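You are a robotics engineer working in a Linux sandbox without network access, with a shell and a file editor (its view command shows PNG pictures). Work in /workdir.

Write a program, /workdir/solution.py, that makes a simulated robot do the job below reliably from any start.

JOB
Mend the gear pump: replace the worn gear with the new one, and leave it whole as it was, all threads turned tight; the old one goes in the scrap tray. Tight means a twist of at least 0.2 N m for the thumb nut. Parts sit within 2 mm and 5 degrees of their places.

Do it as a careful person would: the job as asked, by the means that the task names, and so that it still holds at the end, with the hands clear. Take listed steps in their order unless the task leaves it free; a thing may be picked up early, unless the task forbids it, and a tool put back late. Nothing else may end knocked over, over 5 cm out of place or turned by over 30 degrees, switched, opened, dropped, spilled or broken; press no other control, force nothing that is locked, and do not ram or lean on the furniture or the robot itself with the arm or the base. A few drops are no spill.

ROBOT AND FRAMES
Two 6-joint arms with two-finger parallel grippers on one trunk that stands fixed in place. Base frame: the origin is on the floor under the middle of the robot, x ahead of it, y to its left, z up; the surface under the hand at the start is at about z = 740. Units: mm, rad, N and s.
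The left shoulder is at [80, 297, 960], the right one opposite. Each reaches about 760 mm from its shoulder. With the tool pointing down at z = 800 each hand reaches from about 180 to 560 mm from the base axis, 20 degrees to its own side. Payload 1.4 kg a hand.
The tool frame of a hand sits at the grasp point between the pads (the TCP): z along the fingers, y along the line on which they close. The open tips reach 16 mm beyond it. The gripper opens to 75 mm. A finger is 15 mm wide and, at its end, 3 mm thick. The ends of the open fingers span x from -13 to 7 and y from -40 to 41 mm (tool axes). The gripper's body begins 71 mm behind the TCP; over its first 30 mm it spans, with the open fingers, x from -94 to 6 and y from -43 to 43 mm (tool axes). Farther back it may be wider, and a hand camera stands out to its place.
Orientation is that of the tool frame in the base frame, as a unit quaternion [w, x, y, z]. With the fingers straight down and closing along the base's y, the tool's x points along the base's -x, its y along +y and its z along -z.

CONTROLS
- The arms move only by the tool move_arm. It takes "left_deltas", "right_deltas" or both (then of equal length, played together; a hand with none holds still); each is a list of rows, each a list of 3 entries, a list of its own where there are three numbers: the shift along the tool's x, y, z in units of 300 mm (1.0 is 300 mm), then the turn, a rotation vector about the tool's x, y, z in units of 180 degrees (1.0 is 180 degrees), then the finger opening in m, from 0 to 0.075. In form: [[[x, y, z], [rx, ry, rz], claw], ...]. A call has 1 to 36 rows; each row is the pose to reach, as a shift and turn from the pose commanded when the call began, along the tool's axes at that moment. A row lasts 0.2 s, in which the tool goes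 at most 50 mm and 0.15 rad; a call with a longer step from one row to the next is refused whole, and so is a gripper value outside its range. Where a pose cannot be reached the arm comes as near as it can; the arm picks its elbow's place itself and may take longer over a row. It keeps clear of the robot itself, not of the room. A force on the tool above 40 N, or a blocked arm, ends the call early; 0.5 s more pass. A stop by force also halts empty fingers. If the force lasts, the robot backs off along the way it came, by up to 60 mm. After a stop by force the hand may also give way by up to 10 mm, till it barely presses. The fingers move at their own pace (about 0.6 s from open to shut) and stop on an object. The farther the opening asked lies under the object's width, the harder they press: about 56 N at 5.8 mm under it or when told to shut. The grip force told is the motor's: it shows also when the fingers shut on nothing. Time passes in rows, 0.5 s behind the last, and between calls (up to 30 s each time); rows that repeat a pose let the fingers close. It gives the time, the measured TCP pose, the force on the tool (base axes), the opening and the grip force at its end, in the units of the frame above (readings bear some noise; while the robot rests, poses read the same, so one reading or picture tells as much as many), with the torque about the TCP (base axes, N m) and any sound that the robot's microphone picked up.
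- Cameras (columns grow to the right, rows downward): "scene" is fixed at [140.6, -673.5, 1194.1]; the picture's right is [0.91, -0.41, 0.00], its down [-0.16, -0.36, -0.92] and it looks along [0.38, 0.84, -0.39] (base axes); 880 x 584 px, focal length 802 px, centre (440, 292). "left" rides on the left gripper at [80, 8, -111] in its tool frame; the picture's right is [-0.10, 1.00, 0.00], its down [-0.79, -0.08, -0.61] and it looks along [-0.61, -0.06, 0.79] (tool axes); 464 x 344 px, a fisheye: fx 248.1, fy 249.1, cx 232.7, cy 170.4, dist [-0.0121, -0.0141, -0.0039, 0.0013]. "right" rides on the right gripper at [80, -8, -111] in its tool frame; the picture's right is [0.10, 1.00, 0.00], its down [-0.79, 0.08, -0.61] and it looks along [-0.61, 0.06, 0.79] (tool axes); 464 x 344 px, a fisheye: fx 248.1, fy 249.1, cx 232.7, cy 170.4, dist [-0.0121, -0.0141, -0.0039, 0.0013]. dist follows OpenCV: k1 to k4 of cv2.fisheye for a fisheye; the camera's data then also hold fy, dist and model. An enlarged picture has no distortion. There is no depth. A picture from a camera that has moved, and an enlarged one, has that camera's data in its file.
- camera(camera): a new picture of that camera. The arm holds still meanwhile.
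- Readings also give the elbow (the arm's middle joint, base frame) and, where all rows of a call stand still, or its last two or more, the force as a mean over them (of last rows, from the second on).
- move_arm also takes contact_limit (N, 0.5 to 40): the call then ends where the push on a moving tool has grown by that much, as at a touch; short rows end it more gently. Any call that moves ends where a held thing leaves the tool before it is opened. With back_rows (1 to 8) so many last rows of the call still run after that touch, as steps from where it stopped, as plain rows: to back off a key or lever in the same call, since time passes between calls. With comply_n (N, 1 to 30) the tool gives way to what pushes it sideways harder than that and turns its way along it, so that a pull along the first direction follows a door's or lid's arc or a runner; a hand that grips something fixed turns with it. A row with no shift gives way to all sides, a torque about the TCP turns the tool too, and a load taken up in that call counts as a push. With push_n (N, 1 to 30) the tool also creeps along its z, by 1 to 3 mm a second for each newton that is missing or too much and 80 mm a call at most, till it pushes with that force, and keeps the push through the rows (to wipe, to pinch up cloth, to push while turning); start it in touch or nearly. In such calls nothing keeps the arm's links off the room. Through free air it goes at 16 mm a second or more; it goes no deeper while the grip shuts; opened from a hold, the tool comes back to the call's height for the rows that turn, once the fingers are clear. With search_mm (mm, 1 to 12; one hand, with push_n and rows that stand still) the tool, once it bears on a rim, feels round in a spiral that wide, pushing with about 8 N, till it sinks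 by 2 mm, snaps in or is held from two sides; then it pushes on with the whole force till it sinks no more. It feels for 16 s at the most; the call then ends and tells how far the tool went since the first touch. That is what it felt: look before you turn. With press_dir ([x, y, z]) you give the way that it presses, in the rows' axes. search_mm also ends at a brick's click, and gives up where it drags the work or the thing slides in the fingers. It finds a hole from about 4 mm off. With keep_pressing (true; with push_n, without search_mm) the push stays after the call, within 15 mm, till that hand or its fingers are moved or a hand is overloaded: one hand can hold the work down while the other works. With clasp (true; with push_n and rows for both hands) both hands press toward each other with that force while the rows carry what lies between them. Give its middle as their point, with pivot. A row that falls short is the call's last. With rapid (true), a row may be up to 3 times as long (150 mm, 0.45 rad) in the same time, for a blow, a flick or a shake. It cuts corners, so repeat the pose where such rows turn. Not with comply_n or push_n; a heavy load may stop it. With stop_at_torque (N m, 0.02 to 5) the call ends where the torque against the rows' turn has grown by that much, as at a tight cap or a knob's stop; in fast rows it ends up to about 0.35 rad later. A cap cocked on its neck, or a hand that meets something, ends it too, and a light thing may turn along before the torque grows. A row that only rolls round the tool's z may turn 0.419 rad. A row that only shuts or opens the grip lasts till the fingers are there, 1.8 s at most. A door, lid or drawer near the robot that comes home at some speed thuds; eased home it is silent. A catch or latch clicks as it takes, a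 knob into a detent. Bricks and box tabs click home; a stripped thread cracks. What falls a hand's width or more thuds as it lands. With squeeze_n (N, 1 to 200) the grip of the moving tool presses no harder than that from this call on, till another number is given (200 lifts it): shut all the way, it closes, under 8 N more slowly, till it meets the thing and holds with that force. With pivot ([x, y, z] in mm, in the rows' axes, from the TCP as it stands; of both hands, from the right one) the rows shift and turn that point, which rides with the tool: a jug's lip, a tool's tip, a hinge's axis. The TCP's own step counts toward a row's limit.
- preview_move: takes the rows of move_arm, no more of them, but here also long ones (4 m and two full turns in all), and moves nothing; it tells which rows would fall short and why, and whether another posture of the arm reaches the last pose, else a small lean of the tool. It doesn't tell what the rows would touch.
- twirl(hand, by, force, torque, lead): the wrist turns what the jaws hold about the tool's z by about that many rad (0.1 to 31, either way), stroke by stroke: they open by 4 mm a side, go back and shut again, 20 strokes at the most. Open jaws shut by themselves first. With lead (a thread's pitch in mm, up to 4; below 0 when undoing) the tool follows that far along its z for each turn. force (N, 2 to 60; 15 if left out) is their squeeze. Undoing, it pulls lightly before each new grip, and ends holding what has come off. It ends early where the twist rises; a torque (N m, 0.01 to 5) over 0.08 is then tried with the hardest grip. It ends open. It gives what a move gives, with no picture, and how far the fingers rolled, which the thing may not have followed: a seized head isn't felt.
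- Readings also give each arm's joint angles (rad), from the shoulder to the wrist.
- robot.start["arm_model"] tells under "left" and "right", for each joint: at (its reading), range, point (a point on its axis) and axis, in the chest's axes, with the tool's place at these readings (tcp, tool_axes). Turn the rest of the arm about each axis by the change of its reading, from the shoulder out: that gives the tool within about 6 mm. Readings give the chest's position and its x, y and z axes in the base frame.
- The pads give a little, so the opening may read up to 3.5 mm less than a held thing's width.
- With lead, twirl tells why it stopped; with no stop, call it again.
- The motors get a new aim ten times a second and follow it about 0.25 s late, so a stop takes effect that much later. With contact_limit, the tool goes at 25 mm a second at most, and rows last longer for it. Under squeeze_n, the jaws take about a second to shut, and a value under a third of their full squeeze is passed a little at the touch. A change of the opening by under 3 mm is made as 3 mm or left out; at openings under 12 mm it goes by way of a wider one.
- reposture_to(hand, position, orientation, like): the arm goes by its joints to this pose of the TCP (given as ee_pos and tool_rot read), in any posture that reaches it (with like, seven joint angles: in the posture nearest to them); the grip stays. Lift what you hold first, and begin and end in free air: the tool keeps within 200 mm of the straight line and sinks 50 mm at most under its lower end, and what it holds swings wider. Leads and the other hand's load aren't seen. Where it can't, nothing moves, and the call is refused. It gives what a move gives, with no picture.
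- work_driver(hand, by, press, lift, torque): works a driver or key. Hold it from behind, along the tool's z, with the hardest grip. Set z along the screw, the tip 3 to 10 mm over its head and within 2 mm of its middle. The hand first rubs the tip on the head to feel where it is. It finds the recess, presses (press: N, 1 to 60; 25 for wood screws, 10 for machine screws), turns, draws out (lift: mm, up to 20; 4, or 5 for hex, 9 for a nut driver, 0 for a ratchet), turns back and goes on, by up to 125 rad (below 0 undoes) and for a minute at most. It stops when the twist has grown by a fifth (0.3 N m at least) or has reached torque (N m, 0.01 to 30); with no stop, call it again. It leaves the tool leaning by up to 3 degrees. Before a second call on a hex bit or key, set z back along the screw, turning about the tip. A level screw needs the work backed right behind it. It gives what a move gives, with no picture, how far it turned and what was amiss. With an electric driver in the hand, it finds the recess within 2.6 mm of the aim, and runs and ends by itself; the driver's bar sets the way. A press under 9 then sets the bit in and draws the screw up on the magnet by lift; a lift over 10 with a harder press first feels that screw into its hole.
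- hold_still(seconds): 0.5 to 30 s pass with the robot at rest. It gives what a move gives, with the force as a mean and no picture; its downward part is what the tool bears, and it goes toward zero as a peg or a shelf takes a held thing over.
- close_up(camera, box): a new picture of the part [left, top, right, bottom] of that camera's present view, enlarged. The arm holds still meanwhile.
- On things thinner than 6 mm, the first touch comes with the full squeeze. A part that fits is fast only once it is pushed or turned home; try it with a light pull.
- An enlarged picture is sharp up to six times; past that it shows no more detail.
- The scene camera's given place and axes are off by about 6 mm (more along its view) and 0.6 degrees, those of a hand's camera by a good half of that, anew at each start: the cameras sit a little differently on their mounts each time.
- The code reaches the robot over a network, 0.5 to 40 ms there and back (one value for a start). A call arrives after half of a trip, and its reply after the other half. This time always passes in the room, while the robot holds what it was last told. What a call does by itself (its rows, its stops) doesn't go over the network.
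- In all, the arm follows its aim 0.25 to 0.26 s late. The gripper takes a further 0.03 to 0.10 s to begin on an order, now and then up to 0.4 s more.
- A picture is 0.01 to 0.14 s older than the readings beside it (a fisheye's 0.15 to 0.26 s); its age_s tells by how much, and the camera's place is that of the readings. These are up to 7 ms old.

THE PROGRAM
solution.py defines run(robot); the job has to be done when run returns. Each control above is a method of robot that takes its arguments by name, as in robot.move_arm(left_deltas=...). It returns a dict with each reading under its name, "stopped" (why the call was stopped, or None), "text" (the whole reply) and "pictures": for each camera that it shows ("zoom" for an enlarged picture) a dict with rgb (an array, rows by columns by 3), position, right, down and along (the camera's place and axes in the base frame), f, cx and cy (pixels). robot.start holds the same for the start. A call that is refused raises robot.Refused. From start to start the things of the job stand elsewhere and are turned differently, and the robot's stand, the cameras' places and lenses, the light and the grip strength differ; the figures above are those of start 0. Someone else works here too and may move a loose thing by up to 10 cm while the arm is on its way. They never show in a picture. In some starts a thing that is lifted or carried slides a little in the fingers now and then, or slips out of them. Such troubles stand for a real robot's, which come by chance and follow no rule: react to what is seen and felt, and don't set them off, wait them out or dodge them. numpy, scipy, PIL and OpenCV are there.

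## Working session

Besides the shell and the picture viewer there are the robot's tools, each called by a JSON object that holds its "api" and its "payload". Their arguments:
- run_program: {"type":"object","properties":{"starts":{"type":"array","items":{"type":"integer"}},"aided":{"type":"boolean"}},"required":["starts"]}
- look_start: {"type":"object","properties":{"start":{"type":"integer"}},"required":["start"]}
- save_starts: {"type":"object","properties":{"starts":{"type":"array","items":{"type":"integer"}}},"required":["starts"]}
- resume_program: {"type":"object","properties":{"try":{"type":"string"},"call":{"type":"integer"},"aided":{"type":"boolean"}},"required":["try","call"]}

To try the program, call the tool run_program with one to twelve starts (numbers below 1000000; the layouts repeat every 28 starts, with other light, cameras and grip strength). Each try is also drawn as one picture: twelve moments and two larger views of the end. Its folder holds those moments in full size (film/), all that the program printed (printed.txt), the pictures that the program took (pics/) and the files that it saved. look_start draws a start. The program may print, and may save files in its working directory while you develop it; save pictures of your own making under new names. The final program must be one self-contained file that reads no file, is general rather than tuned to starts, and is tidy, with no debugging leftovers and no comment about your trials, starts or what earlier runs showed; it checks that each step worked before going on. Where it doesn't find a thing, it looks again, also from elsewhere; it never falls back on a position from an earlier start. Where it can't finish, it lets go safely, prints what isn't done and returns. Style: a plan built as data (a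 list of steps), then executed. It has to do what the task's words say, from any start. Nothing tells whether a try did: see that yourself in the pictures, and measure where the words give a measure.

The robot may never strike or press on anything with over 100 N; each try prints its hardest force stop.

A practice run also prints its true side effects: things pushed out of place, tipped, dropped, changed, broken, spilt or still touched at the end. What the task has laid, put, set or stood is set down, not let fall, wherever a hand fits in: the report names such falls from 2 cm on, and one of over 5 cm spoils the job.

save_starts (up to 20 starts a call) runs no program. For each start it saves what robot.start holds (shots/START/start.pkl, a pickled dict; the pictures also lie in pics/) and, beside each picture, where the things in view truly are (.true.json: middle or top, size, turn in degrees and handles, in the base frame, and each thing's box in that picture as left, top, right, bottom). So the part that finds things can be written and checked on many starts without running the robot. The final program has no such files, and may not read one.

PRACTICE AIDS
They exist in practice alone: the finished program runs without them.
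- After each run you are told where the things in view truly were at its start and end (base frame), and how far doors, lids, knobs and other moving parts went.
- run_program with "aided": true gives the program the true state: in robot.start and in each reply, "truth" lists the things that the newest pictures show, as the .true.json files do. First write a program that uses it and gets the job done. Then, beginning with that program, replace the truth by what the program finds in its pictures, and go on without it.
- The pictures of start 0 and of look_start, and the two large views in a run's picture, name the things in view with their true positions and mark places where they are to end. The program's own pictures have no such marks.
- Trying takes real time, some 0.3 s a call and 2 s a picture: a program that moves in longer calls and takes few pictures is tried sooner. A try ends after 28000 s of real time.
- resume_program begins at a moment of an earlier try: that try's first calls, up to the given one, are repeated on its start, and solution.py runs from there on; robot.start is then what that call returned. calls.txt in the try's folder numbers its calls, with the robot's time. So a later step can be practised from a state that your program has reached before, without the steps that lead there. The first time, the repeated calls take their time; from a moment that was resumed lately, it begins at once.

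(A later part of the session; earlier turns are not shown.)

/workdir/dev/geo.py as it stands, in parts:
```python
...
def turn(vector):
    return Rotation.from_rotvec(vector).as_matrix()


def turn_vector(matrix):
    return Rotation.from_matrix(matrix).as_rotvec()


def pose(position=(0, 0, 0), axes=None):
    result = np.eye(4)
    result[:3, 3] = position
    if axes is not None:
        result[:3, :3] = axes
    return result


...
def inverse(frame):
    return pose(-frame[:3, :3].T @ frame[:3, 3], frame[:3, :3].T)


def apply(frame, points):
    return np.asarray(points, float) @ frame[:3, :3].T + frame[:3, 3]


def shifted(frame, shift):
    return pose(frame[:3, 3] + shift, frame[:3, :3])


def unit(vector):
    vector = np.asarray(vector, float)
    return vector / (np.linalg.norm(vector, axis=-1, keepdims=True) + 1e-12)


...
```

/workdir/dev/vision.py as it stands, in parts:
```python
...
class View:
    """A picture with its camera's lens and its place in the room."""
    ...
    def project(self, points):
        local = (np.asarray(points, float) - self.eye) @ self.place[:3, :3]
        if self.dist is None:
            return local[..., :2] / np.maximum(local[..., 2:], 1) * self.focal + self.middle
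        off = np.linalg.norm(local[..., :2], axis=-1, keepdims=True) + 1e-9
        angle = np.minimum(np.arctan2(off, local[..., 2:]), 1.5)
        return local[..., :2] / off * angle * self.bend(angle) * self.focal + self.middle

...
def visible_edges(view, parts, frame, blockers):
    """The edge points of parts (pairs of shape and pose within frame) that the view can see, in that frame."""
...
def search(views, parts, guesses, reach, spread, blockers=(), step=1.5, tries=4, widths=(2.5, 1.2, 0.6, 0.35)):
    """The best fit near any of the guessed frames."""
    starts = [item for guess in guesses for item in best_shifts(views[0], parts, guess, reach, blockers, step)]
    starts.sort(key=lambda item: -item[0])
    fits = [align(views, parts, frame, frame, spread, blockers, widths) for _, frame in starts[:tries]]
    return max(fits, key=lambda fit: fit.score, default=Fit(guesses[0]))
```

{"api": "run_program", "payload": {"starts": [0,4,14], "aided": true}}

```text
start 0: the program ran to its end; ended at 38 s after 58 calls; force stops 0; side effects: none; picture: runs/006_start0/film.png
truly, at the start (base frame, mm): new gear middle [500.0, 56.0, 768.0], turned -120.0 degrees; beige wear plate middle [438.0, 230.0, 786.0], turned -90.0 degrees; pump cover middle [438.0, 230.0, 801.0], turned -90.0 degrees; thumb nut middle [411.0, 276.0, 810.0], turned -90.0 degrees; thumb nut middle [465.0, 276.0, 810.0], turned -90.0 degrees; thumb nut middle [411.0, 184.0, 810.0], turned -90.0 degrees; thumb nut middle [465.0, 184.0, 810.0], turned -90.0 degrees; scrap top [538.0, -150.0, 744.0], turned -90.0 degrees; gear holder middle [418.0, 10.0, 749.0], turned -90.0 degrees; scrap tray middle [538.0, -150.0, 754.0], turned -90.0 degrees; leaflet middle [685.0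, 147.0, 873.0], turned -90.0 degrees
truly, at the end (base frame, mm): new gear middle [500.0, 56.0, 768.0], turned -120.0 degrees; beige wear plate middle [438.0, 230.0, 786.0], turned -90.0 degrees; pump cover middle [438.0, 230.0, 801.0], turned -90.0 degrees; thumb nut middle [411.0, 276.0, 810.0], turned -90.0 degrees; thumb nut middle [465.0, 276.0, 810.0], turned -90.0 degrees; thumb nut middle [411.0, 184.0, 810.0], turned -90.0 degrees; thumb nut middle [465.0, 184.0, 810.0], turned -90.0 degrees; scrap top [538.0, -150.0, 744.0], turned -90.0 degrees; leaflet middle [685.0, 147.0, 873.0], turned -90.0 degrees; gear holder middle [418.0, 10.0, 749.0], turned -90.0 degrees; green lead middle [359.0, -488.0, 743.0]; green plug middle [477.0, -462.0, 747.0], turned -90.0 degrees; green plug middle [477.0, -514.0, 747.0], turned -90.0 degrees; yellow plug middle [474.0, -566.0, 747.0], turned -90.0 degrees; scrap tray middle [538.0, -150.0, 754.0], turned -90.0 degrees
881.68] err [-2.09  0.45  1.02] rot [ 0.31 -0.3   0.41] F [-2.4 -0.1 -0.9] T [0.05, 0.0, -0.02] w 75.0 ff 0.0 None [] 0.3s
t=19.0 cmd [436.65 235.98 900.41] err [-0.45  1.02 -1.61] rot [-0.13  0.5   0.28] F [3.5 0.4 0.1] T [0.02, 0.02, 0.0] w 75.0 ff 0.0 None [] 0.6s
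t=19.9 cmd [436.31 240.25 907.76] err [-1.41 -0.85  1.14] rot [-0.09 -0.24  0.41] F [-2.6 -0.1 -1.5] T [-0.03, -0.03, 0.05] w 75.0 ff 0.0 None [] 0.3s
t=20.9 cmd [449.08 221.14 887.7 ] err [-0.28  1.66 -0.  ] rot [ 0.45 -0.39  0.39] F [ 2.1  0.2 -0.2] T [0.03, -0.01, -0.03] w 75.0 ff 0.1 None [] 0.3s
t=21.8 cmd [450.3  241.37 904.38] err [ 0.4  -1.47  1.82] rot [ 0.34 -0.31  0.06] F [ 2.2 -0.3  0.6] T [0.01, -0.05, -0.04] w 75.0 ff 0.0 None [] 0.3s
t=24.5 cmd [444.36 222.66 900.6 ] err [-0.46  0.64 -1.6 ] rot [-0.32  0.26  0.54] F [ 3.7 -1.8 -1.7] T [-0.03, -0.05, 0.05] w 75.0 ff 0.0 None [] 0.7s
t=25.6 cmd [414.15 230.82 872.28] err [-0.15 -0.32 -0.78] rot [0.12 0.25 0.02] F [ 3.3 -0.9  0.4] T [0.03, 0.02, 0.02] w 75.0 ff 0.0 None [] 0.3s
t=26.7 cmd [425.75 212.36 869.28] err [ 0.65  0.54 -1.48] rot [-0.31  0.19  0.07] F [ 2.5 -0.7  0.9] T [-0.04, 0.0, 0.01] w 75.0 ff 0.2 None [] 0.3s
t=27.6 cmd [437.61 231.09 894.31] err [-1.01 -0.19 -4.11] rot [0.01 0.29 0.18] F [-4.4  0.9 -2.1] T [0.02, -0.08, 0.05] w 75.0 ff 0.0 None [] 0.3s
t=29.6 cmd [456.36 246.6  899.83] err [ 0.74 -0.5  -0.73] rot [-0.41 -0.13  0.64] F [ 3.3 -0.2  0.8] T [-0.03, 0.0, 0.0] w 75.0 ff 0.2 None [] 0.5s
t=30.6 cmd [422.81 264.8  868.1 ] err [ 0.69 -0.4  -0.9 ] rot [0.21 0.14 0.32] F [ 1.9 -0.1 -0.1] T [0.05, -0.02, 0.02] w 75.0 ff 0.1 None [] 0.3s
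t=31.6 cmd [425.91 253.15 892.96] err [ 0.49  0.05 -0.56] rot [-0.08  0.3   0.07] F [ 5.8 -1.4  0.5] T [0.04, 0.08, 0.0] w 75.0 ff 0.1 None [] 0.3s
t=32.5 cmd [434.05 248.23 879.43] err [-0.25 -0.53  1.27] rot [ 0.14 -0.38  0.26] F [-2.2  0.9 -0.3] T [0.02, -0.05, 0.0] w 75.0 ff 0.1 None [] 0.5s
t=34.8 cmd [440.68 228.25 880.25] err [-0.58 -1.85  0.05] rot [-0.29  0.13 -0.26] F [-8.3  1.6 -2.7] T [-0.07, -0.04, -0.05] w 75.0 ff 0.0 None [] 0.8s
t=35.7 cmd [414.53 224.18 871.57] err [ 1.97  1.02 -1.47] rot [-0.02  0.23  0.09] F [ 3.8 -0.2  0.7] T [-0.01, 0.01, -0.04] w 75.0 ff 0.0 None [] 0.3s
t=36.8 cmd [452.92 248.73 898.47] err [-2.12  0.07  1.93] rot [ 0.13 -0.18  0.09] F [-4.3  0.1 -0.5] T [0.05, -0.04, 0.06] w 75.0 ff 0.0 None [] 0.4s
t=37.7 cmd [450.23 244.47 882.89] err [1.07 0.63 3.21] rot [-0.44 -0.48 -0.02] F [0.5 0.1 0.7] T [0.0, 0.03, 0.0] w 75.0 ff 0.1 None [] 0.3s

start 4: the program ran to its end; ended at 39 s after 58 calls; force stops 0; side effects: none; picture: runs/006_start4/film.png
truly, at the start (base frame, mm): new gear middle [446.0, -186.0, 768.0], turned -23.0 degrees; beige wear plate middle [538.0, 130.0, 786.0], turned -90.0 degrees; pump cover middle [538.0, 130.0, 801.0], turned -90.0 degrees; thumb nut middle [511.0, 176.0, 810.0], turned -90.0 degrees; thumb nut middle [565.0, 176.0, 810.0], turned -90.0 degrees; thumb nut middle [511.0, 84.0, 810.0], turned -90.0 degrees; thumb nut middle [565.0, 84.0, 810.0], turned -90.0 degrees; scrap top [638.0, -250.0, 744.0], turned -90.0 degrees; gear holder middle [518.0, -90.0, 749.0], turned -90.0 degrees
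truly, at the end (base frame, mm): new gear middle [446.0, -186.0, 768.0], turned -23.0 degrees; beige wear plate middle [538.0, 130.0, 786.0], turned -90.0 degrees; pump cover middle [538.0, 130.0, 801.0], turned -90.0 degrees; thumb nut middle [511.0, 176.0, 810.0], turned -90.0 degrees; thumb nut middle [565.0, 176.0, 810.0], turned -90.0 degrees; thumb nut middle [511.0, 84.0, 810.0], turned -90.0 degrees; thumb nut middle [565.0, 84.0, 810.0], turned -90.0 degrees; scrap top [638.0, -250.0, 744.0], turned -90.0 degrees; leaflet middle [734.0, 156.0, 873.0], turned -95.0 degrees; gear holder middle [518.0, -90.0, 749.0], turned -90.0 degrees; green lead middle [459.0, -588.0, 743.0]
.14 -0.3   0.25] F [-0.6 -0.6  0.9] T [0.02, 0.0, 0.04] w 75.0 ff 0.0 None [] 0.3s
t=21.2 cmd [518.27 140.91 900.41] err [-1.27  0.29 -2.71] rot [0.09 0.57 0.51] F [-5.   1.6 -2. ] T [-0.03, 0.01, 0.01] w 75.0 ff 0.1 None [] 0.6s
t=22.1 cmd [509.14 147.2  907.76] err [-0.94 -1.6  -1.06] rot [ 0.12 -0.08  0.05] F [-1.5  0.   0.3] T [-0.01, -0.05, 0.0] w 75.0 ff 0.1 None [] 0.3s
t=23.1 cmd [504.73 133.13 887.7 ] err [0.67 1.67 3.7 ] rot [ 0.36 -0.54  0.18] F [0.3 0.3 0. ] T [0.03, 0.01, -0.02] w 75.0 ff 0.0 None [] 0.3s
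t=24.0 cmd [498.33 152.71 904.38] err [ 0.07 -1.91 -4.28] rot [ 0.28 -0.09 -0.06] F [ 1.6 -0.5 -0.8] T [-0.01, -0.05, 0.04] w 75.0 ff 0.0 None [] 0.3s
t=25.0 cmd [494.86 143.75 900.6 ] err [0.74 9.25 0.9 ] rot [-5.43  5.09 67.84] F [ 0.8  0.5 -0.3] T [-0.01, 0.03, 0.02] w 75.0 ff 0.1 None [] 0.3s
t=26.1 cmd [487.74 140.46 872.28] err [ 9.16 -0.36  7.72] rot [-6.16  3.99 67.37] F [-11.1   2.5  -1.4] T [0.0, -0.08, 0.02] w 75.0 ff 0.0 None [] 0.3s
t=27.3 cmd [498.38 125.2  869.28] err [ 9.42 22.    0.32] rot [-5.31  6.11 67.5 ] F [ 4.2 -1.3  0.3] T [-0.02, 0.08, 0.0] w 75.0 ff 0.0 None [] 0.3s
t=28.2 cmd [505.48 143.93 894.31] err [-4.88 13.97 10.09] rot [-8.18  3.36 67.2 ] F [-10.2   2.2  -1.3] T [-0.02, -0.07, 0.04] w 75.0 ff 0.1 None [] 0.3s
t=30.2 cmd [520.26 161.51 899.83] err [-31.06  22.69  -0.83] rot [-6.32  4.43 68.04] F [-1.  -0.2 -0.6] T [0.03, -0.04, 0.03] w 75.0 ff 0.1 None [] 0.5s
t=31.1 cmd [522.81 164.8  868.1 ] err [-42.11  19.7   -8.2 ] rot [-5.23  5.2  67.74] F [-0.8 -0.4 -1.1] T [0.06, 0.02, 0.03] w 75.0 ff 0.0 None [] 0.3s
t=32.2 cmd [525.91 153.15 892.96] err [-28.91  32.45  -1.16] rot [-6.24  4.85 67.61] F [ 2.4 -0.1  1.1] T [-0.01, 0.04, 0.01] w 75.0 ff 0.1 None [] 0.3s
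t=33.1 cmd [530.65 149.54 879.43] err [-27.35  34.46   1.17] rot [-6.4   4.13 67.34] F [ 1.  -0.2  0. ] T [0.02, 0.04, 0.03] w 75.0 ff 0.1 None [] 0.3s
t=35.5 cmd [479.36 150.95 880.25] err [  2.44 -12.45   0.75] rot [-5.86  4.81 67.  ] F [ 3.  -0.6 -0.1] T [0.02, -0.01, -0.03] w 75.0 ff 0.1 None [] 0.6s
t=36.4 cmd [503.38 128.68 871.57] err [ 6.12 21.52  6.73] rot [-6.39  4.75 67.11] F [-1.4  0.5  0.5] T [-0.01, 0.06, -0.01] w 75.0 ff 0.0 None [] 0.3s
t=37.6 cmd [492.69 167.38 898.47] err [-22.89  -6.78  -3.57] rot [-5.61  5.01 67.48] F [-5.9  0.6 -2.1] T [0.05, -0.07, -0.01] w 75.0 ff 0.0 None [] 0.3s
t=38.5 cmd [490.83 165.49 882.89] err [-18.93  -7.59   2.91] rot [-6.46  4.81 67.64] F [-4.3  0.8 -0.4] T [-0.01, -0.02, 0.01] w 75.0 ff 0.0 None [] 0.3s

start 14: the program ran to its end; ended at 39 s after 58 calls; force stops 0; side effects: none; picture: runs/006_start14/film.png
truly, at the start (base frame, mm): new gear middle [283.0, 145.0, 768.0], turned -27.0 degrees; beige wear plate middle [388.0, 280.0, 786.0], turned -90.0 degrees; pump cover middle [388.0, 280.0, 801.0], turned -90.0 degrees; thumb nut middle [361.0, 326.0, 810.0], turned -90.0 degrees; thumb nut middle [415.0, 326.0, 810.0], turned -90.0 degrees; thumb nut middle [361.0, 234.0, 810.0], turned -90.0 degrees; thumb nut middle [415.0, 234.0, 810.0], turned -90.0 degrees; scrap top [488.0, -100.0, 744.0], turned -90.0 degrees; gear holder middle [368.0, 60.0, 749.0], turned -90.0 degrees; scrap tray middle [488.0, -100.0, 754.0], turned -90.0 degrees; leaflet middle [597.0, 271.0, 873.0], turned -74.0 degrees
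truly, at the end (base frame, mm): new gear middle [283.0, 145.0, 768.0], turned -27.0 degrees; beige wear plate middle [388.0, 280.0, 786.0], turned -90.0 degrees; pump cover middle [388.0, 280.0, 801.0], turned -90.0 degrees; thumb nut middle [361.0, 326.0, 810.0], turned -90.0 degrees; thumb nut middle [415.0, 326.0, 810.0], turned -90.0 degrees; thumb nut middle [361.0, 234.0, 810.0], turned -90.0 degrees; thumb nut middle [415.0, 234.0, 810.0], turned -90.0 degrees; scrap top [488.0, -100.0, 744.0], turned -90.0 degrees; leaflet middle [597.0, 271.0, 873.0], turned -74.0 degrees; gear holder middle [368.0, 60.0, 749.0], turned -90.0 degrees; green lead middle [309.0, -438.0, 743.0]; green plug middle [427.0, -412.0, 747.0], turned -90.0 degrees; green plug middle [427.0, -464.0, 747.0], turned -90.0 degrees; yellow plug middle [424.0, -516.0, 747.0], turned -90.0 degrees; scrap tray middle [488.0, -100.0, 754.0], turned -90.0 degrees
06.09 288.85 881.68] err [ 0.61 -0.75  0.52] rot [ 0.3  -0.31  0.08] F [-2.5 -1.3 -0.6] T [0.03, -0.06, 0.0] w 74.9 ff 0.0 None [] 0.3s
t=19.5 cmd [386.65 285.98 900.41] err [ 0.65  0.52 -0.11] rot [0.01 0.43 0.51] F [2.4 0.6 0.3] T [0.01, 0.07, 0.04] w 74.9 ff 0.0 None [] 0.7s
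t=20.5 cmd [386.31 290.25 907.76] err [-0.31 -1.25  1.94] rot [-0.05 -0.36  0.16] F [-2.4 -0.6 -0.2] T [-0.03, -0.05, -0.01] w 74.9 ff 0.0 None [] 0.3s
t=21.4 cmd [399.08 271.14 887.7 ] err [-2.48  1.26 -0.2 ] rot [0.19 0.12 0.04] F [-2.6  0.3 -0.5] T [0.02, -0.02, -0.01] w 74.9 ff 0.1 None [] 0.3s
t=22.4 cmd [400.3  291.37 904.38] err [-0.3  -0.87  1.22] rot [ 0.26 -0.44  0.17] F [-3.2 -0.2 -0.6] T [0.09, -0.03, 0.02] w 74.9 ff 0.1 None [] 0.3s
t=25.3 cmd [394.36 272.66 900.6 ] err [-0.66  0.34 -0.2 ] rot [-0.33  0.27  0.59] F [ 5.3 -0.4  0.1] T [0.03, 0.06, 0.06] w 74.9 ff 0.1 None [] 0.7s
t=26.4 cmd [364.15 280.82 872.28] err [-0.45 -0.22  0.82] rot [0.33 0.16 0.17] F [ 4.2 -1.9  1.6] T [0.05, 0.09, 0.06] w 74.9 ff 0.1 None [] 0.3s
t=27.6 cmd [375.75 262.36 869.28] err [ 0.35  0.34 -0.38] rot [-0.33  0.45  0.08] F [ 1.9 -0.3  0.1] T [-0.03, 0.05, -0.02] w 74.9 ff 0.0 None [] 0.4s
t=28.6 cmd [387.61 281.09 894.31] err [-0.71  0.51 -3.01] rot [0.27 0.31 0.3 ] F [-0.5  0.3 -1.4] T [0.04, -0.05, 0.01] w 74.9 ff 0.1 None [] 0.3s
t=30.5 cmd [406.36 296.6  899.83] err [ 0.54 -0.8  -0.63] rot [-0.41 -0.13  0.48] F [ 0.8 -0.6  0.5] T [0.0, 0.01, 0.0] w 74.9 ff 0.1 None [] 0.5s
t=31.7 cmd [372.81 314.8  868.1 ] err [ 0.29 -0.4  -0.1 ] rot [0.61 0.21 0.16] F [3.  0.  0.7] T [0.02, 0.0, 0.01] w 74.9 ff 0.0 None [] 0.3s
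t=32.7 cmd [375.91 303.15 892.96] err [ 0.09  1.65 -0.86] rot [0.24 0.14 0.09] F [ 6.1 -1.1  0. ] T [0.07, 0.03, -0.01] w 74.9 ff 0.1 None [] 0.3s
t=33.6 cmd [384.05 298.23 879.43] err [-1.25  0.97 -0.03] rot [0.31 0.11 0.08] F [ 1.   0.7 -0.3] T [0.01, -0.04, -0.04] w 74.9 ff 0.1 None [] 0.3s
t=36.0 cmd [390.68 278.25 880.25] err [-0.38 -1.65  0.65] rot [-0.27 -0.24 -0.37] F [-1.2 -0.3  0.2] T [0.0, -0.01, -0.02] w 74.9 ff 0.1 None [] 0.6s
t=37.0 cmd [364.53 274.18 871.57] err [ 0.97  0.82 -1.17] rot [0.03 0.45 0.2 ] F [ 2.8 -0.1 -0.6] T [0.03, 0.02, 0.03] w 74.9 ff 0.1 None [] 0.3s
t=38.1 cmd [402.92 298.73 898.47] err [-1.92 -1.03  0.13] rot [ 0.02 -0.15  0.1 ] F [ 0.3 -0.5 -0.5] T [0.01, -0.02, 0.05] w 74.9 ff 0.0 None [] 0.3s
t=39.1 cmd [400.23 294.47 882.89] err [-0.63  0.03  3.41] rot [-0.39 -0.26 -0.02] F [0.2 0.3 0.8] T [-0.04, 0.04, -0.04] w 74.9 ff 0.0 None [] 0.3s
```

```bash
cd /workdir; cat > dev/dbg.py <<'E'
from PIL import Image
def overlay(view,parts,frame,blockers=(),up=2,color=(255,0,255)):
    im=cv2.resize(view.rgb,None,fx=up,fy=up,interpolation=cv2.INTER_CUBIC)
    p,t=visible_edges(view,parts,frame,blockers)
    for u,v in view.project(apply(frame,p))*up: cv2.circle(im,(int(u*8-4),int(v*8-4)),8,color,-1,cv2.LINE_AA,3)
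    return im
def tile(ims,out='/tmp/m.png',cols=3,w=None):
    if w: ims=[cv2.resize(i,(w,int(w*i.shape[0]/i.shape[1])),interpolation=cv2.INTER_AREA) for i in ims]
    H=max(i.shape[0] for i in ims);W=max(i.shape[1] for i in ims)
    M=np.zeros((H*((len(ims)+cols-1)//cols),W*min(cols,len(ims)),3),np.uint8)
    for k,i in enumerate(ims): M[k//cols*H:k//cols*H+i.shape[0],k%cols*W:k%cols*W+i.shape[1]]=i
    Image.fromarray(M).save(out)
def given(pic):
    u,_,v=np.linalg.svd(np.array([pic['right'],pic['down'],pic['along']]).T)
    return pose(pic['position'],u@v)
np.set_printoptions(precision=2,suppress=True,linewidth=200)
E
cat > /tmp/t.py <<'E'
import pickle,time,sys
for f in ['geo','shapes','vision','dbg']: exec(open(f'/workdir/dev/{f}.py').read())
parts=[(HOUSING,pose()),(PLATE,pose([0,0,42])),(COVER,pose([0,0,50]))]+[(NUT,pose([x,y,58])) for x,y in STUDS]
ims=[]
for s in [0,4,14]:
    D=pickle.load(open(f'runs/006_start{s}/data.pkl','rb'));P=pose(D['P']);out=[]
    for i,d in enumerate(D['data']):
        C=given(d['pic']);v=View(d['pic'],C);t=time.time()
        fit=search([v],parts,[P],30,[10,10,10,5,5,5],step=2,widths=(4,2.5,1.5,1,0.6,0.35))
        E=P@inverse(fit.frame);q=d['read']['left_tool_rot'];T=pose(d['read']['left_ee_pos'],Rotation.from_quat([*q[1:],q[0]]).as_matrix())
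        Tt=E@T;out.append((T,Tt,d['read']['left_joint angles'],fit.score,C,E@C))
        if s==0 or i%4==0: print(s,i,f'{fit.score:.2f} {fit.count} {time.time()-t:.1f}s',np.array(d['read']['left_joint angles']),Tt[:3,3]-T[:3,3],np.degrees(turn_vector(E[:3,:3])))
        if i in(0,9): ims.append(overlay(v,parts,fit.frame)[:500,150:800])
    pickle.dump(out,open(f'/tmp/cal{s}.pkl','wb'))
tile(ims,cols=2)
E
python3 /tmp/t.py
```

```text
0 0 0.44 911 0.4s [0.12 0.61 0.   1.47 1.15 1.56 0.12] [-0.23  0.48  0.85] [ 0.26  0.64 -2.24]
0 1 0.46 911 0.4s [0.15 0.67 0.   1.42 1.11 1.55 0.15] [-1.22  2.12 -0.73] [ 0.44 -0.86 -1.73]
0 2 0.48 908 0.4s [0.15 0.61 0.   1.47 1.08 1.6  0.15] [-1.83  1.88 -0.86] [ 0.42 -0.74 -1.73]
0 3 0.54 926 0.4s [0.2  0.56 0.   1.54 0.98 1.58 0.2 ] [-0.86  2.61 -0.1 ] [ 0.56  0.81 -1.84]
0 4 0.52 908 0.4s [0.08 0.5  0.   1.49 1.12 1.61 0.86] [-3.94 -1.34  0.63] [ 0.07  0.18 -2.34]
0 5 0.53 921 0.4s [0.17 0.51 0.   1.46 1.18 1.61 0.96] [-3.27  1.    0.53] [ 0.04 -0.39 -1.9 ]
0 6 0.52 880 0.4s [0.08 0.51 0.   1.54 1.03 1.58 0.87] [-3.46 -0.73  0.81] [ 0.14  0.24 -2.08]
0 7 0.54 905 0.4s [0.15 0.52 0.   1.63 0.92 1.65 0.93] [-2.68  1.16  0.79] [-0.2   0.7  -2.06]
0 8 0.59 914 0.4s [0.13 0.53 0.   1.47 1.21 1.59 1.7 ] [-1.23 -1.81  0.46] [-0.47 -0.23 -2.45]
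0 9 0.60 914 0.4s [0.13 0.51 0.   1.5  1.14 1.58 1.71] [-2.18 -1.    0.89] [-0.25 -0.   -1.82]
0 10 0.57 910 0.4s [0.07 0.47 0.   1.7  1.02 1.59 1.65] [-2.35 -2.86  0.23] [-0.45 -0.14 -2.  ]
0 11 0.53 851 0.4s [0.01 0.57 0.   1.49 1.13 1.5  1.59] [-2.01 -2.5   1.09] [-0.42 -0.63 -1.98]
0 12 0.53 906 0.4s [0.08 0.51 0.   1.5  1.05 1.54 0.61] [-1.93  1.37  0.19] [ 0.31  1.   -1.58]
0 13 0.52 904 0.4s [0.08 0.52 0.   1.45 1.12 1.54 0.61] [-2.12 -0.95  1.15] [ 0.3   0.71 -2.09]
0 14 0.50 898 0.4s [0.11 0.64 0.   1.35 1.14 1.52 0.64] [-1.31  1.86  0.64] [ 0.26  0.87 -1.83]
0 15 0.49 878 0.4s [0.06 0.67 0.   1.24 1.25 1.49 0.58] [-1.18 -0.33  1.04] [ 0.1   0.47 -2.21]
0 16 0.54 849 0.4s [ 0.27  0.61  0.    1.34  1.15  1.6  -0.51] [-0.1   2.89 -0.66] [ 0.46 -0.39 -1.57]
0 17 0.58 895 0.4s [ 0.22  0.58  0.    1.5   1.1   1.49 -0.56] [ 0.71  0.5  -1.35] [ 0.88 -0.53 -1.85]
0 18 0.54 862 0.4s [ 0.3   0.57  0.    1.53  1.    1.61 -0.48] [ 0.4   2.14 -0.68] [ 0.88 -0.23 -1.57]
0 19 0.54 881 0.4s [ 0.24  0.55  0.    1.47  1.06  1.57 -0.54] [-0.44 -0.02 -0.46] [ 1.63 -0.58 -1.65]
0 20 0.56 894 0.4s [ 0.25  0.56  0.    1.44  1.14  1.59 -1.31] [1.97 1.44 1.71] [ 1.24 -0.72 -1.5 ]
0 21 0.56 905 0.4s [ 0.2   0.46  0.    1.71  0.98  1.54 -1.36] [ 1.61 -0.65  1.27] [ 1.53 -0.41 -1.81]
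0 22 0.53 910 0.4s [ 0.23  0.38  0.    1.72  0.96  1.54 -1.34] [1.4  1.03 1.3 ] [ 1.58 -0.35 -1.65]
0 23 0.55 889 0.4s [ 0.23  0.45  0.    1.66  0.99  1.52 -1.34] [ 1.13 -0.24  1.14] [ 1.49 -0.78 -1.78]
0 24 0.56 878 0.4s [ 0.23  0.72  0.    1.25  1.23  1.57 -0.3 ] [0.99 0.36 1.1 ] [ 0.01  0.46 -2.44]
0 25 0.56 913 0.4s [ 0.24  0.52  0.    1.61  0.95  1.57 -0.28] [-0.06  2.78 -0.53] [ 0.83 -0.2  -1.75]
0 26 0.48 896 0.4s [ 0.16  0.68  0.    1.24  1.24  1.54 -0.36] [ 1.71  0.79 -0.1 ] [ 0.73  0.84 -2.05]
0 27 0.51 893 0.4s [ 0.19  0.7   0.    1.26  1.2   1.61 -0.33] [-0.56  2.56 -0.17] [ 0.34 -0.33 -1.6 ]
4 0 0.52 936 0.4s [0.28 1.07 0.   0.66 1.5  1.55 0.28] [12.43 -8.84 18.74] [-1.09 -7.84  6.66]
4 4 0.56 888 0.4s [0.26 1.   0.   0.64 1.48 1.62 1.04] [-1.6  -5.21  5.73] [-0.98 -4.81  6.62]
4 8 0.57 932 0.4s [0.3  0.99 0.   0.69 1.53 1.58 1.87] [ 2.27 -1.13  4.78] [-0.82 -5.75  6.39]
4 12 0.57 922 0.4s [0.26 1.01 0.   0.64 1.4  1.55 0.8 ] [-3.26 -2.94  5.39] [-1.05 -3.9   6.93]
4 16 0.58 940 0.4s [0.24 1.04 0.   0.58 1.52 1.5  0.64] [-4.04 -2.17  3.08] [-0.3  -3.83  6.73]
4 20 0.52 935 0.4s [ 0.24  0.96  0.    0.74  1.44  1.46 -0.15] [-6.39 -3.59  4.93] [ 0.75 -3.78  7.03]
4 24 0.58 936 0.4s [0.23 0.89 0.   0.97 1.29 1.39 0.87] [ 0.76 -3.79  5.42] [-0.03 -3.31  6.41]
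14 0 0.46 914 0.3s [-0.02  0.41  0.    1.78  1.03  1.57 -0.01] [0.97 1.58 2.06] [0.33 0.93 1.23]
14 4 0.52 893 0.3s [-0.06  0.3   0.    1.77  1.04  1.61  0.73] [-3.16 -0.24 -0.01] [-0.16 -0.09  1.17]
14 8 0.61 903 0.3s [0.01 0.34 0.   1.76 1.12 1.6  1.57] [-1.7   0.36 -0.18] [0.04 0.62 1.28]
14 12 0.52 894 0.3s [-0.04  0.32  0.    1.76  0.98  1.53  0.49] [-1.35  2.1   0.  ] [-0.12  1.63  1.53]
14 16 0.54 858 0.3s [ 0.17  0.38  0.    1.69  1.04  1.6  -0.61] [-0.75  2.79 -0.76] [0.6  0.55 1.89]
14 20 0.57 895 0.3s [ 0.15  0.33  0.    1.76  1.03  1.59 -1.42] [0.27 1.42 0.35] [0.82 0.24 1.72]
14 24 0.54 877 0.4s [ 0.12  0.49  0.    1.62  1.09  1.57 -0.41] [ 0.44  1.5  -0.52] [0.21 0.32 1.18]
```

View /tmp/m.png

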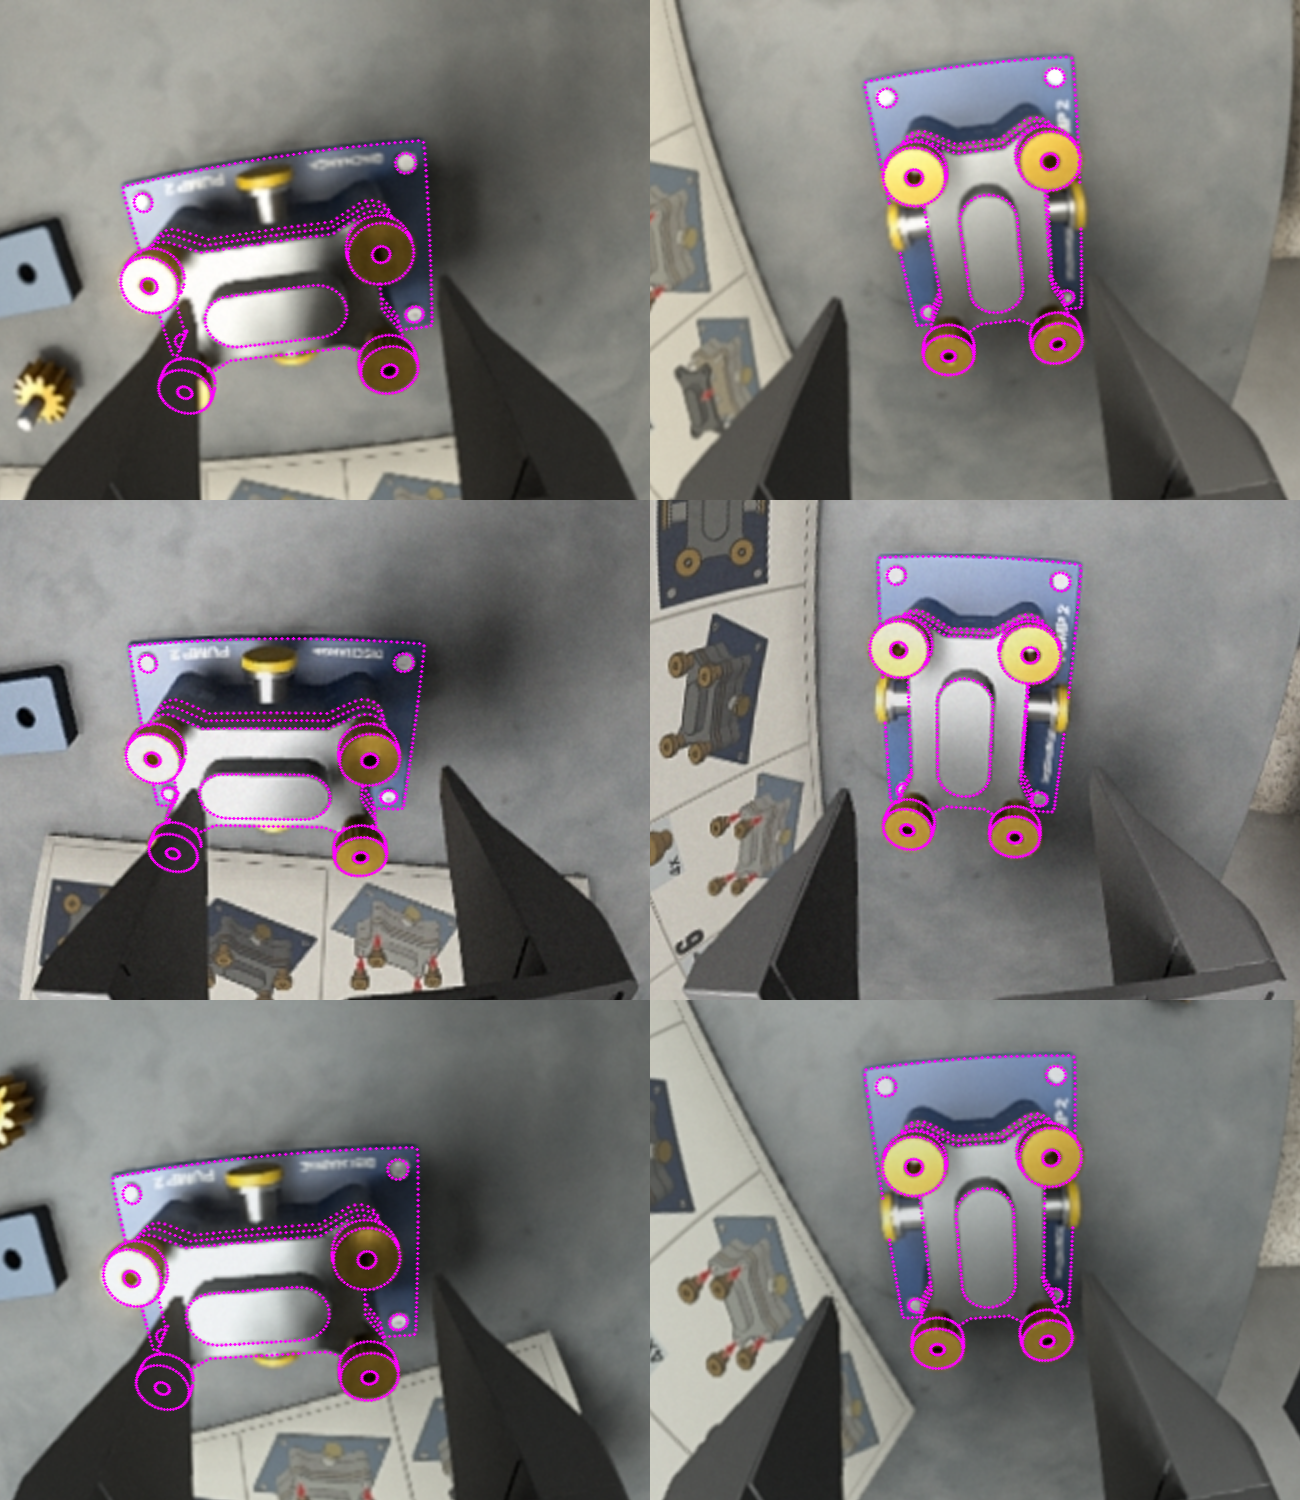

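```bash
cd /workdir; cat > /tmp/t2.py <<'E'
import pickle,time,sys
for f in ['geo','dbg']: exec(open(f'/workdir/dev/{f}.py').read())
from scipy.optimize import least_squares
J=[0,1,3,4,5,6]
def fk(m,q):
    T=pose([0,0,960]);ax=[];pt=[]
    for j in J:
        a=unit(m['axis'][j]);p=np.array(m['point'][j]);ax.append(T[:3,:3]@a);pt.append(apply(T,p))
        R=turn(a*(q[j]-m['at'][j]));T=T@pose(p-R@p,R)
    return T@pose(m['tcp'],np.array(m['tool_axes']).T),np.array(ax),np.array(pt)
for s in [0,4,14]:
    D=pickle.load(open(f'runs/006_start{s}/data.pkl','rb'));m=D['model']['left'];cal=pickle.load(open(f'/tmp/cal{s}.pkl','rb'))
    if s==4: cal=cal[1:]
    K=[fk(m,c[2]) for c in cal]
    print('fk-read',np.abs([k[0][:3,3]-c[0][:3,3] for k,c in zip(K,cal)]).max(0),'mount',np.mean([(inverse(c[0])@c[4])[:3,3] for c in cal],0),np.std([(inverse(c[0])@c[4])[:3,3] for c in cal],0))
    print(np.round(np.mean([(inverse(c[0])@c[4])[:3,:3] for c in cal],0).T,4).tolist())
    def res(x,show=False):
        out=[]
        for (T,Tt,q,sc,C,Ct),(F,ax,pt) in zip(cal,K):
            E=pose()
            for j in range(6):
                R=turn(ax[j]*np.radians(x[j]));E=E@pose(pt[j]-R@pt[j],R)
            M=inverse(T)@C; M=pose(M[:3,3]+x[6:9],turn(np.radians(x[9:12]))@M[:3,:3])
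            Tp=shifted(E@T,x[12:15]);Tm=Ct@inverse(M)
            out.append(np.r_[Tm[:3,3]-Tp[:3,3],np.degrees(turn_vector(Tm[:3,:3]@Tp[:3,:3].T))])
        out=np.array(out)
        if show: return out
        return np.r_[(out*[1,1,1,2,2,2]).ravel(),x[:6]/4,x[6:9]/3,x[9:12]/.4,x[12:]/20]
    r=least_squares(res,np.zeros(15),loss='soft_l1');print(s,'dq',r.x[:6],'cam',r.x[6:12],'shift',r.x[12:]);o=res(r.x,True);print('rms',o.std(0))
    if s==0:
        for i in range(1,len(o)): print(o[i],np.sign(np.array(cal[i][2])-cal[i-1][2])[J].astype(int),np.array(D['data'][i]['read']['left_force']))
E
python3 /tmp/t2.py
```

```text
fk-read [0.53 0.75 0.64] mount [  80.63    7.75 -110.58] [0.24 0.31 0.18]
[[-0.0993, 0.9951, 0.0], [-0.7868, -0.0785, -0.6122], [-0.6092, -0.0608, 0.7907]]
0 dq [-0.09 -0.54  1.07 -0.89  0.37 -1.97] cam [-0.25  0.14 -1.49 -0.16  0.72  0.01] shift [ 0.7  -2.45  1.14]
rms [0.68 1.   0.84 0.28 0.49 0.25]
[-0.01  0.8  -1.26  0.06 -1.15  0.19] [ 1  1 -1 -1 -1  1] [-2.7  0.6  0.1]
[-0.51  0.56 -1.4  -0.06 -1.11  0.14] [-1 -1  1 -1  1  0] [ 2.5 -1.2 -0.3]
[ 0.45  1.2  -0.53 -0.    0.53  0.03] [ 1 -1  1 -1 -1  1] [ 2.2 -0.8  0.2]
[-1.56 -1.25  0.48  0.04 -0.14 -0.48] [-1 -1 -1  1  1  1] [ 0.  -0.2 -0.5]
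[-1.09  1.06  0.37  0.1  -0.68 -0.03] [ 1  1 -1  1 -1  1] [-2.5  0.8 -0.4]
[-0.92 -0.63  0.67  0.05 -0.02 -0.19] [-1  1  1 -1 -1 -1] [2.  0.  0.2]
[-0.06  1.15  0.46 -0.29  0.35 -0.21] [ 1  1  1 -1  1  1] [-0.1  1.2  1. ]
[ 0.84 -0.05  0.13  0.05 -0.06 -0.59] [-1  1 -1  1 -1  1] [-0.3 -0.3 -1.1]
[-0.05  0.74  0.6   0.16  0.21  0.07] [ 0 -1  1 -1 -1  1] [ 2.1 -0.6  0.6]
[ 0.26 -1.06 -0.08  0.01  0.02 -0.13] [-1 -1  1 -1  1 -1] [ 2.9 -0.7 -0.3]
[ 0.35 -0.64  0.65  0.03 -0.3  -0.1 ] [-1  1 -1  1 -1 -1] [-2.4 -0.1 -0.9]
[0.26 0.92 0.13 0.04 0.77 0.32] [ 1 -1  1 -1  1 -1] [3.5 0.4 0.1]
[-0.02 -1.37  1.08  0.07  0.47 -0.19] [-1  1 -1  1  0 -1] [-2.6 -0.1 -1.5]
[0.61 1.39 0.33 0.13 0.67 0.09] [ 1  1 -1  1 -1  1] [ 2.1  0.2 -0.2]
[ 0.57 -0.8   0.75  0.01  0.31 -0.27] [-1  1 -1  1 -1 -1] [ 2.2 -0.3  0.6]
[-0.92  1.32 -1.46 -0.51 -0.37  0.27] [ 1 -1  1 -1  1 -1] [ 3.7 -1.8 -1.7]
[ 0.2  -1.12 -1.67  0.09 -0.33  0.12] [-1 -1  1 -1 -1 -1] [ 3.3 -0.9  0.4]
[-0.11  0.47 -1.51 -0.1  -0.21  0.25] [ 1 -1  1 -1  1  1] [ 2.5 -0.7  0.9]
[-1.02 -1.64 -1.14  0.6  -0.51  0.17] [-1 -1 -1  1 -1 -1] [-4.4  0.9 -2.1]
[-0.    0.88  0.74  0.22 -0.16  0.38] [ 1  1 -1  1  1 -1] [ 3.3 -0.2  0.8]
[ 0.16 -1.25  0.56  0.54  0.23  0.09] [-1 -1  1 -1 -1 -1] [ 1.9 -0.1 -0.1]
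[-0.12  0.39  0.58  0.45  0.33  0.15] [ 1 -1  1 -1  0  1] [ 5.8 -1.4  0.5]
[-0.47 -0.86  0.42  0.44 -0.06  0.06] [-1  1 -1  1 -1  0] [-2.2  0.9 -0.3]
[ 0.58 -1.27  0.38 -0.65  0.35 -0.5 ] [-1  1 -1  1  1  1] [-8.3  1.6 -2.7]
[ 0.23  1.04 -1.02 -0.08 -0.25  0.09] [ 1 -1  1 -1 -1  1] [ 3.8 -0.2  0.7]
[ 1.37 -0.79 -0.71 -0.05  0.78 -0.13] [-1  1 -1  1 -1 -1] [-4.3  0.1 -0.5]
[-0.84  0.97 -1.01 -0.46 -0.51  0.28] [ 1  1  1 -1  1  1] [0.5 0.1 0.7]
fk-read [0.36 0.57 0.6 ] mount [  80.76    7.67 -110.48] [0.22 0.22 0.18]
[[-0.0974, 0.9952, -0.0004], [-0.7864, -0.0772, -0.6129], [-0.61, -0.0594, 0.7901]]
4 dq [ 1.25 -1.1  -0.98 -2.81  1.77  7.86] cam [-0.25 -0.12  0.47  0.07  0.9  -0.05] shift [-18.37  11.09  -4.68]
rms [5.58 1.56 5.67 0.4  1.09 0.19]
fk-read [0.55 0.57 0.54] mount [  80.42    8.12 -110.61] [0.29 0.23 0.18]
[[-0.0975, 0.9952, -0.001], [-0.7871, -0.0777, -0.6119], [-0.6091, -0.0589, 0.7909]]
14 dq [-0.08 -0.86  0.09  1.18  0.11  1.25] cam [-0.31  2.01 -1.7  -0.11  0.23 -0.09] shift [ 3.61 -0.15 -6.31]
rms [0.7  0.9  0.8  0.3  0.5  0.19]
```

```bash
cd /workdir; sed -i 's/for s in \[0,4,14\]/for s in [4]/; s/if s==0:/if s==4:/; s/np.sign(np.array(cal\[i\]\[2\])-cal\[i-1\]\[2\])\[J\].astype(int),np.array(D.*/round(cal[i][3],2),np.array(cal[i][2])[J],np.sign(np.array(cal[i][2])-cal[i-1][2])[J].astype(int))/' /tmp/t2.py; python3 /tmp/t2.py
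```

```text
fk-read [0.36 0.57 0.6 ] mount [  80.76    7.67 -110.48] [0.22 0.22 0.18]
[[-0.0974, 0.9952, -0.0004], [-0.7864, -0.0772, -0.6129], [-0.61, -0.0594, 0.7901]]
4 dq [ 1.25 -1.1  -0.98 -2.81  1.77  7.86] cam [-0.25 -0.12  0.47  0.07  0.9  -0.05] shift [-18.37  11.09  -4.68]
rms [5.58 1.56 5.67 0.4  1.09 0.19]
[-0.92  0.82 -0.66 -0.42  0.09 -0.36] 0.48 [0.31 1.08 0.67 1.44 1.61 0.31] [ 0 -1  1  0  1  1]
[-0.91  1.75 -1.32 -0.14 -0.07 -0.07] 0.56 [0.35 1.07 0.66 1.36 1.59 0.35] [ 1 -1 -1 -1 -1  1]
[-0.86 -1.7   0.02 -0.02  0.18 -0.1 ] 0.56 [0.26 1.   0.64 1.48 1.62 1.04] [-1 -1 -1  1  1  1]
[ 1.17  0.2  -0.45  0.13  0.11  0.11] 0.58 [0.33 1.   0.64 1.53 1.61 1.11] [ 1 -1  0  1 -1  1]
[-1.84 -0.79 -0.39  0.19 -0.44 -0.04] 0.55 [0.27 1.03 0.64 1.42 1.6  1.05] [-1  1  1 -1 -1 -1]
[-0.44  0.88 -0.25 -0.06  0.2  -0.1 ] 0.58 [0.31 1.05 0.7  1.32 1.66 1.1 ] [ 1  1  1 -1  1  1]
[ 1.16 -0.8  -1.75 -0.17 -0.21 -0.25] 0.57 [0.3  0.99 0.69 1.53 1.58 1.87] [-1 -1 -1  1 -1  1]
[-0.22  0.99 -0.4   0.09 -0.07  0.07] 0.6 [0.3  1.01 0.64 1.5  1.57 1.87] [ 0  1 -1 -1 -1  1]
[-1.01  0.38 -0.12  0.06  0.1   0.1 ] 0.56 [0.27 0.98 0.84 1.39 1.59 1.84] [-1 -1  1 -1  1 -1]
[ 4.12 -0.56  7.37 -0.35 -1.74  0.34] 0.57 [0.21 1.06 0.62 1.5  1.49 1.78] [-1  1 -1  1 -1 -1]
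[-1.01  1.76 -1.16  0.09  0.29  0.2 ] 0.57 [0.26 1.01 0.64 1.4  1.55 0.8 ] [ 1 -1  1 -1  1 -1]
[-0.49 -0.51 -0.24 -0.01  0.11 -0.14] 0.57 [0.26 1.   0.64 1.45 1.55 0.79] [-1 -1 -1  1 -1 -1]
[-0.23  1.74 -0.55  0.14 -0.03  0.2 ] 0.56 [0.27 1.04 0.62 1.45 1.52 0.8 ] [ 1  1 -1  0 -1  1]
[-0.75 -0.22 -0.3  -0.06  0.07 -0.15] 0.57 [0.23 1.03 0.61 1.51 1.49 0.76] [-1 -1 -1  1 -1 -1]
[-0.71  1.91 -0.86 -0.2   0.05  0.08] 0.58 [0.24 1.04 0.58 1.52 1.5  0.64] [ 1  1 -1  1  1 -1]
[-19.18   4.71 -19.42   1.09   3.69  -0.1 ] 0.54 [0.23 0.88 0.99 1.18 1.39 0.64] [-1 -1  1 -1 -1 -1]
[19.91 -3.4  19.72 -0.96 -3.07  0.15] 0.57 [0.25 1.21 0.38 1.57 1.5  0.64] [ 1  1 -1  1  1  1]
[ 1.98 -1.3   5.43 -0.61 -2.24 -0.21] 0.59 [0.23 0.89 0.85 1.32 1.5  0.63] [-1 -1  1 -1  1 -1]
[ 0.66 -0.44  0.86  0.2  -0.27  0.41] 0.52 [ 0.24  0.96  0.74  1.44  1.46 -0.15] [ 1  1 -1  1 -1 -1]
[-5.29 -0.35 -2.21  0.65  0.76  0.12] 0.52 [ 0.23  0.87  1.06  1.18  1.44 -0.15] [-1 -1  1 -1 -1 -1]
[ 0.56 -1.27  1.06  0.43 -0.06  0.32] 0.52 [ 0.25  0.89  0.89  1.28  1.51 -0.14] [ 1  1 -1  1  1  1]
[ 0.36 -2.39  1.2   0.47 -0.04  0.12] 0.53 [ 0.23  0.89  0.93  1.23  1.46 -0.15] [-1  1  1 -1 -1 -1]
[ 2.15 -0.28  1.28 -0.   -0.09 -0.1 ] 0.58 [0.23 0.89 0.97 1.29 1.39 0.87] [-1  0  1  1 -1  1]
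[ 1.05 -0.56  0.87 -0.    0.09 -0.08] 0.57 [0.23 0.94 0.86 1.28 1.5  0.88] [ 0  1 -1 -1  1  1]
[-0.45 -0.26 -0.15  0.39  0.22 -0.24] 0.62 [0.2  0.74 1.17 1.19 1.43 0.86] [-1 -1  1 -1 -1 -1]
[ 2.86  1.11  1.73 -0.11 -0.02  0.12] 0.59 [0.2  0.84 1.05 1.29 1.43 0.86] [ 1  1 -1  1  1  0]
```

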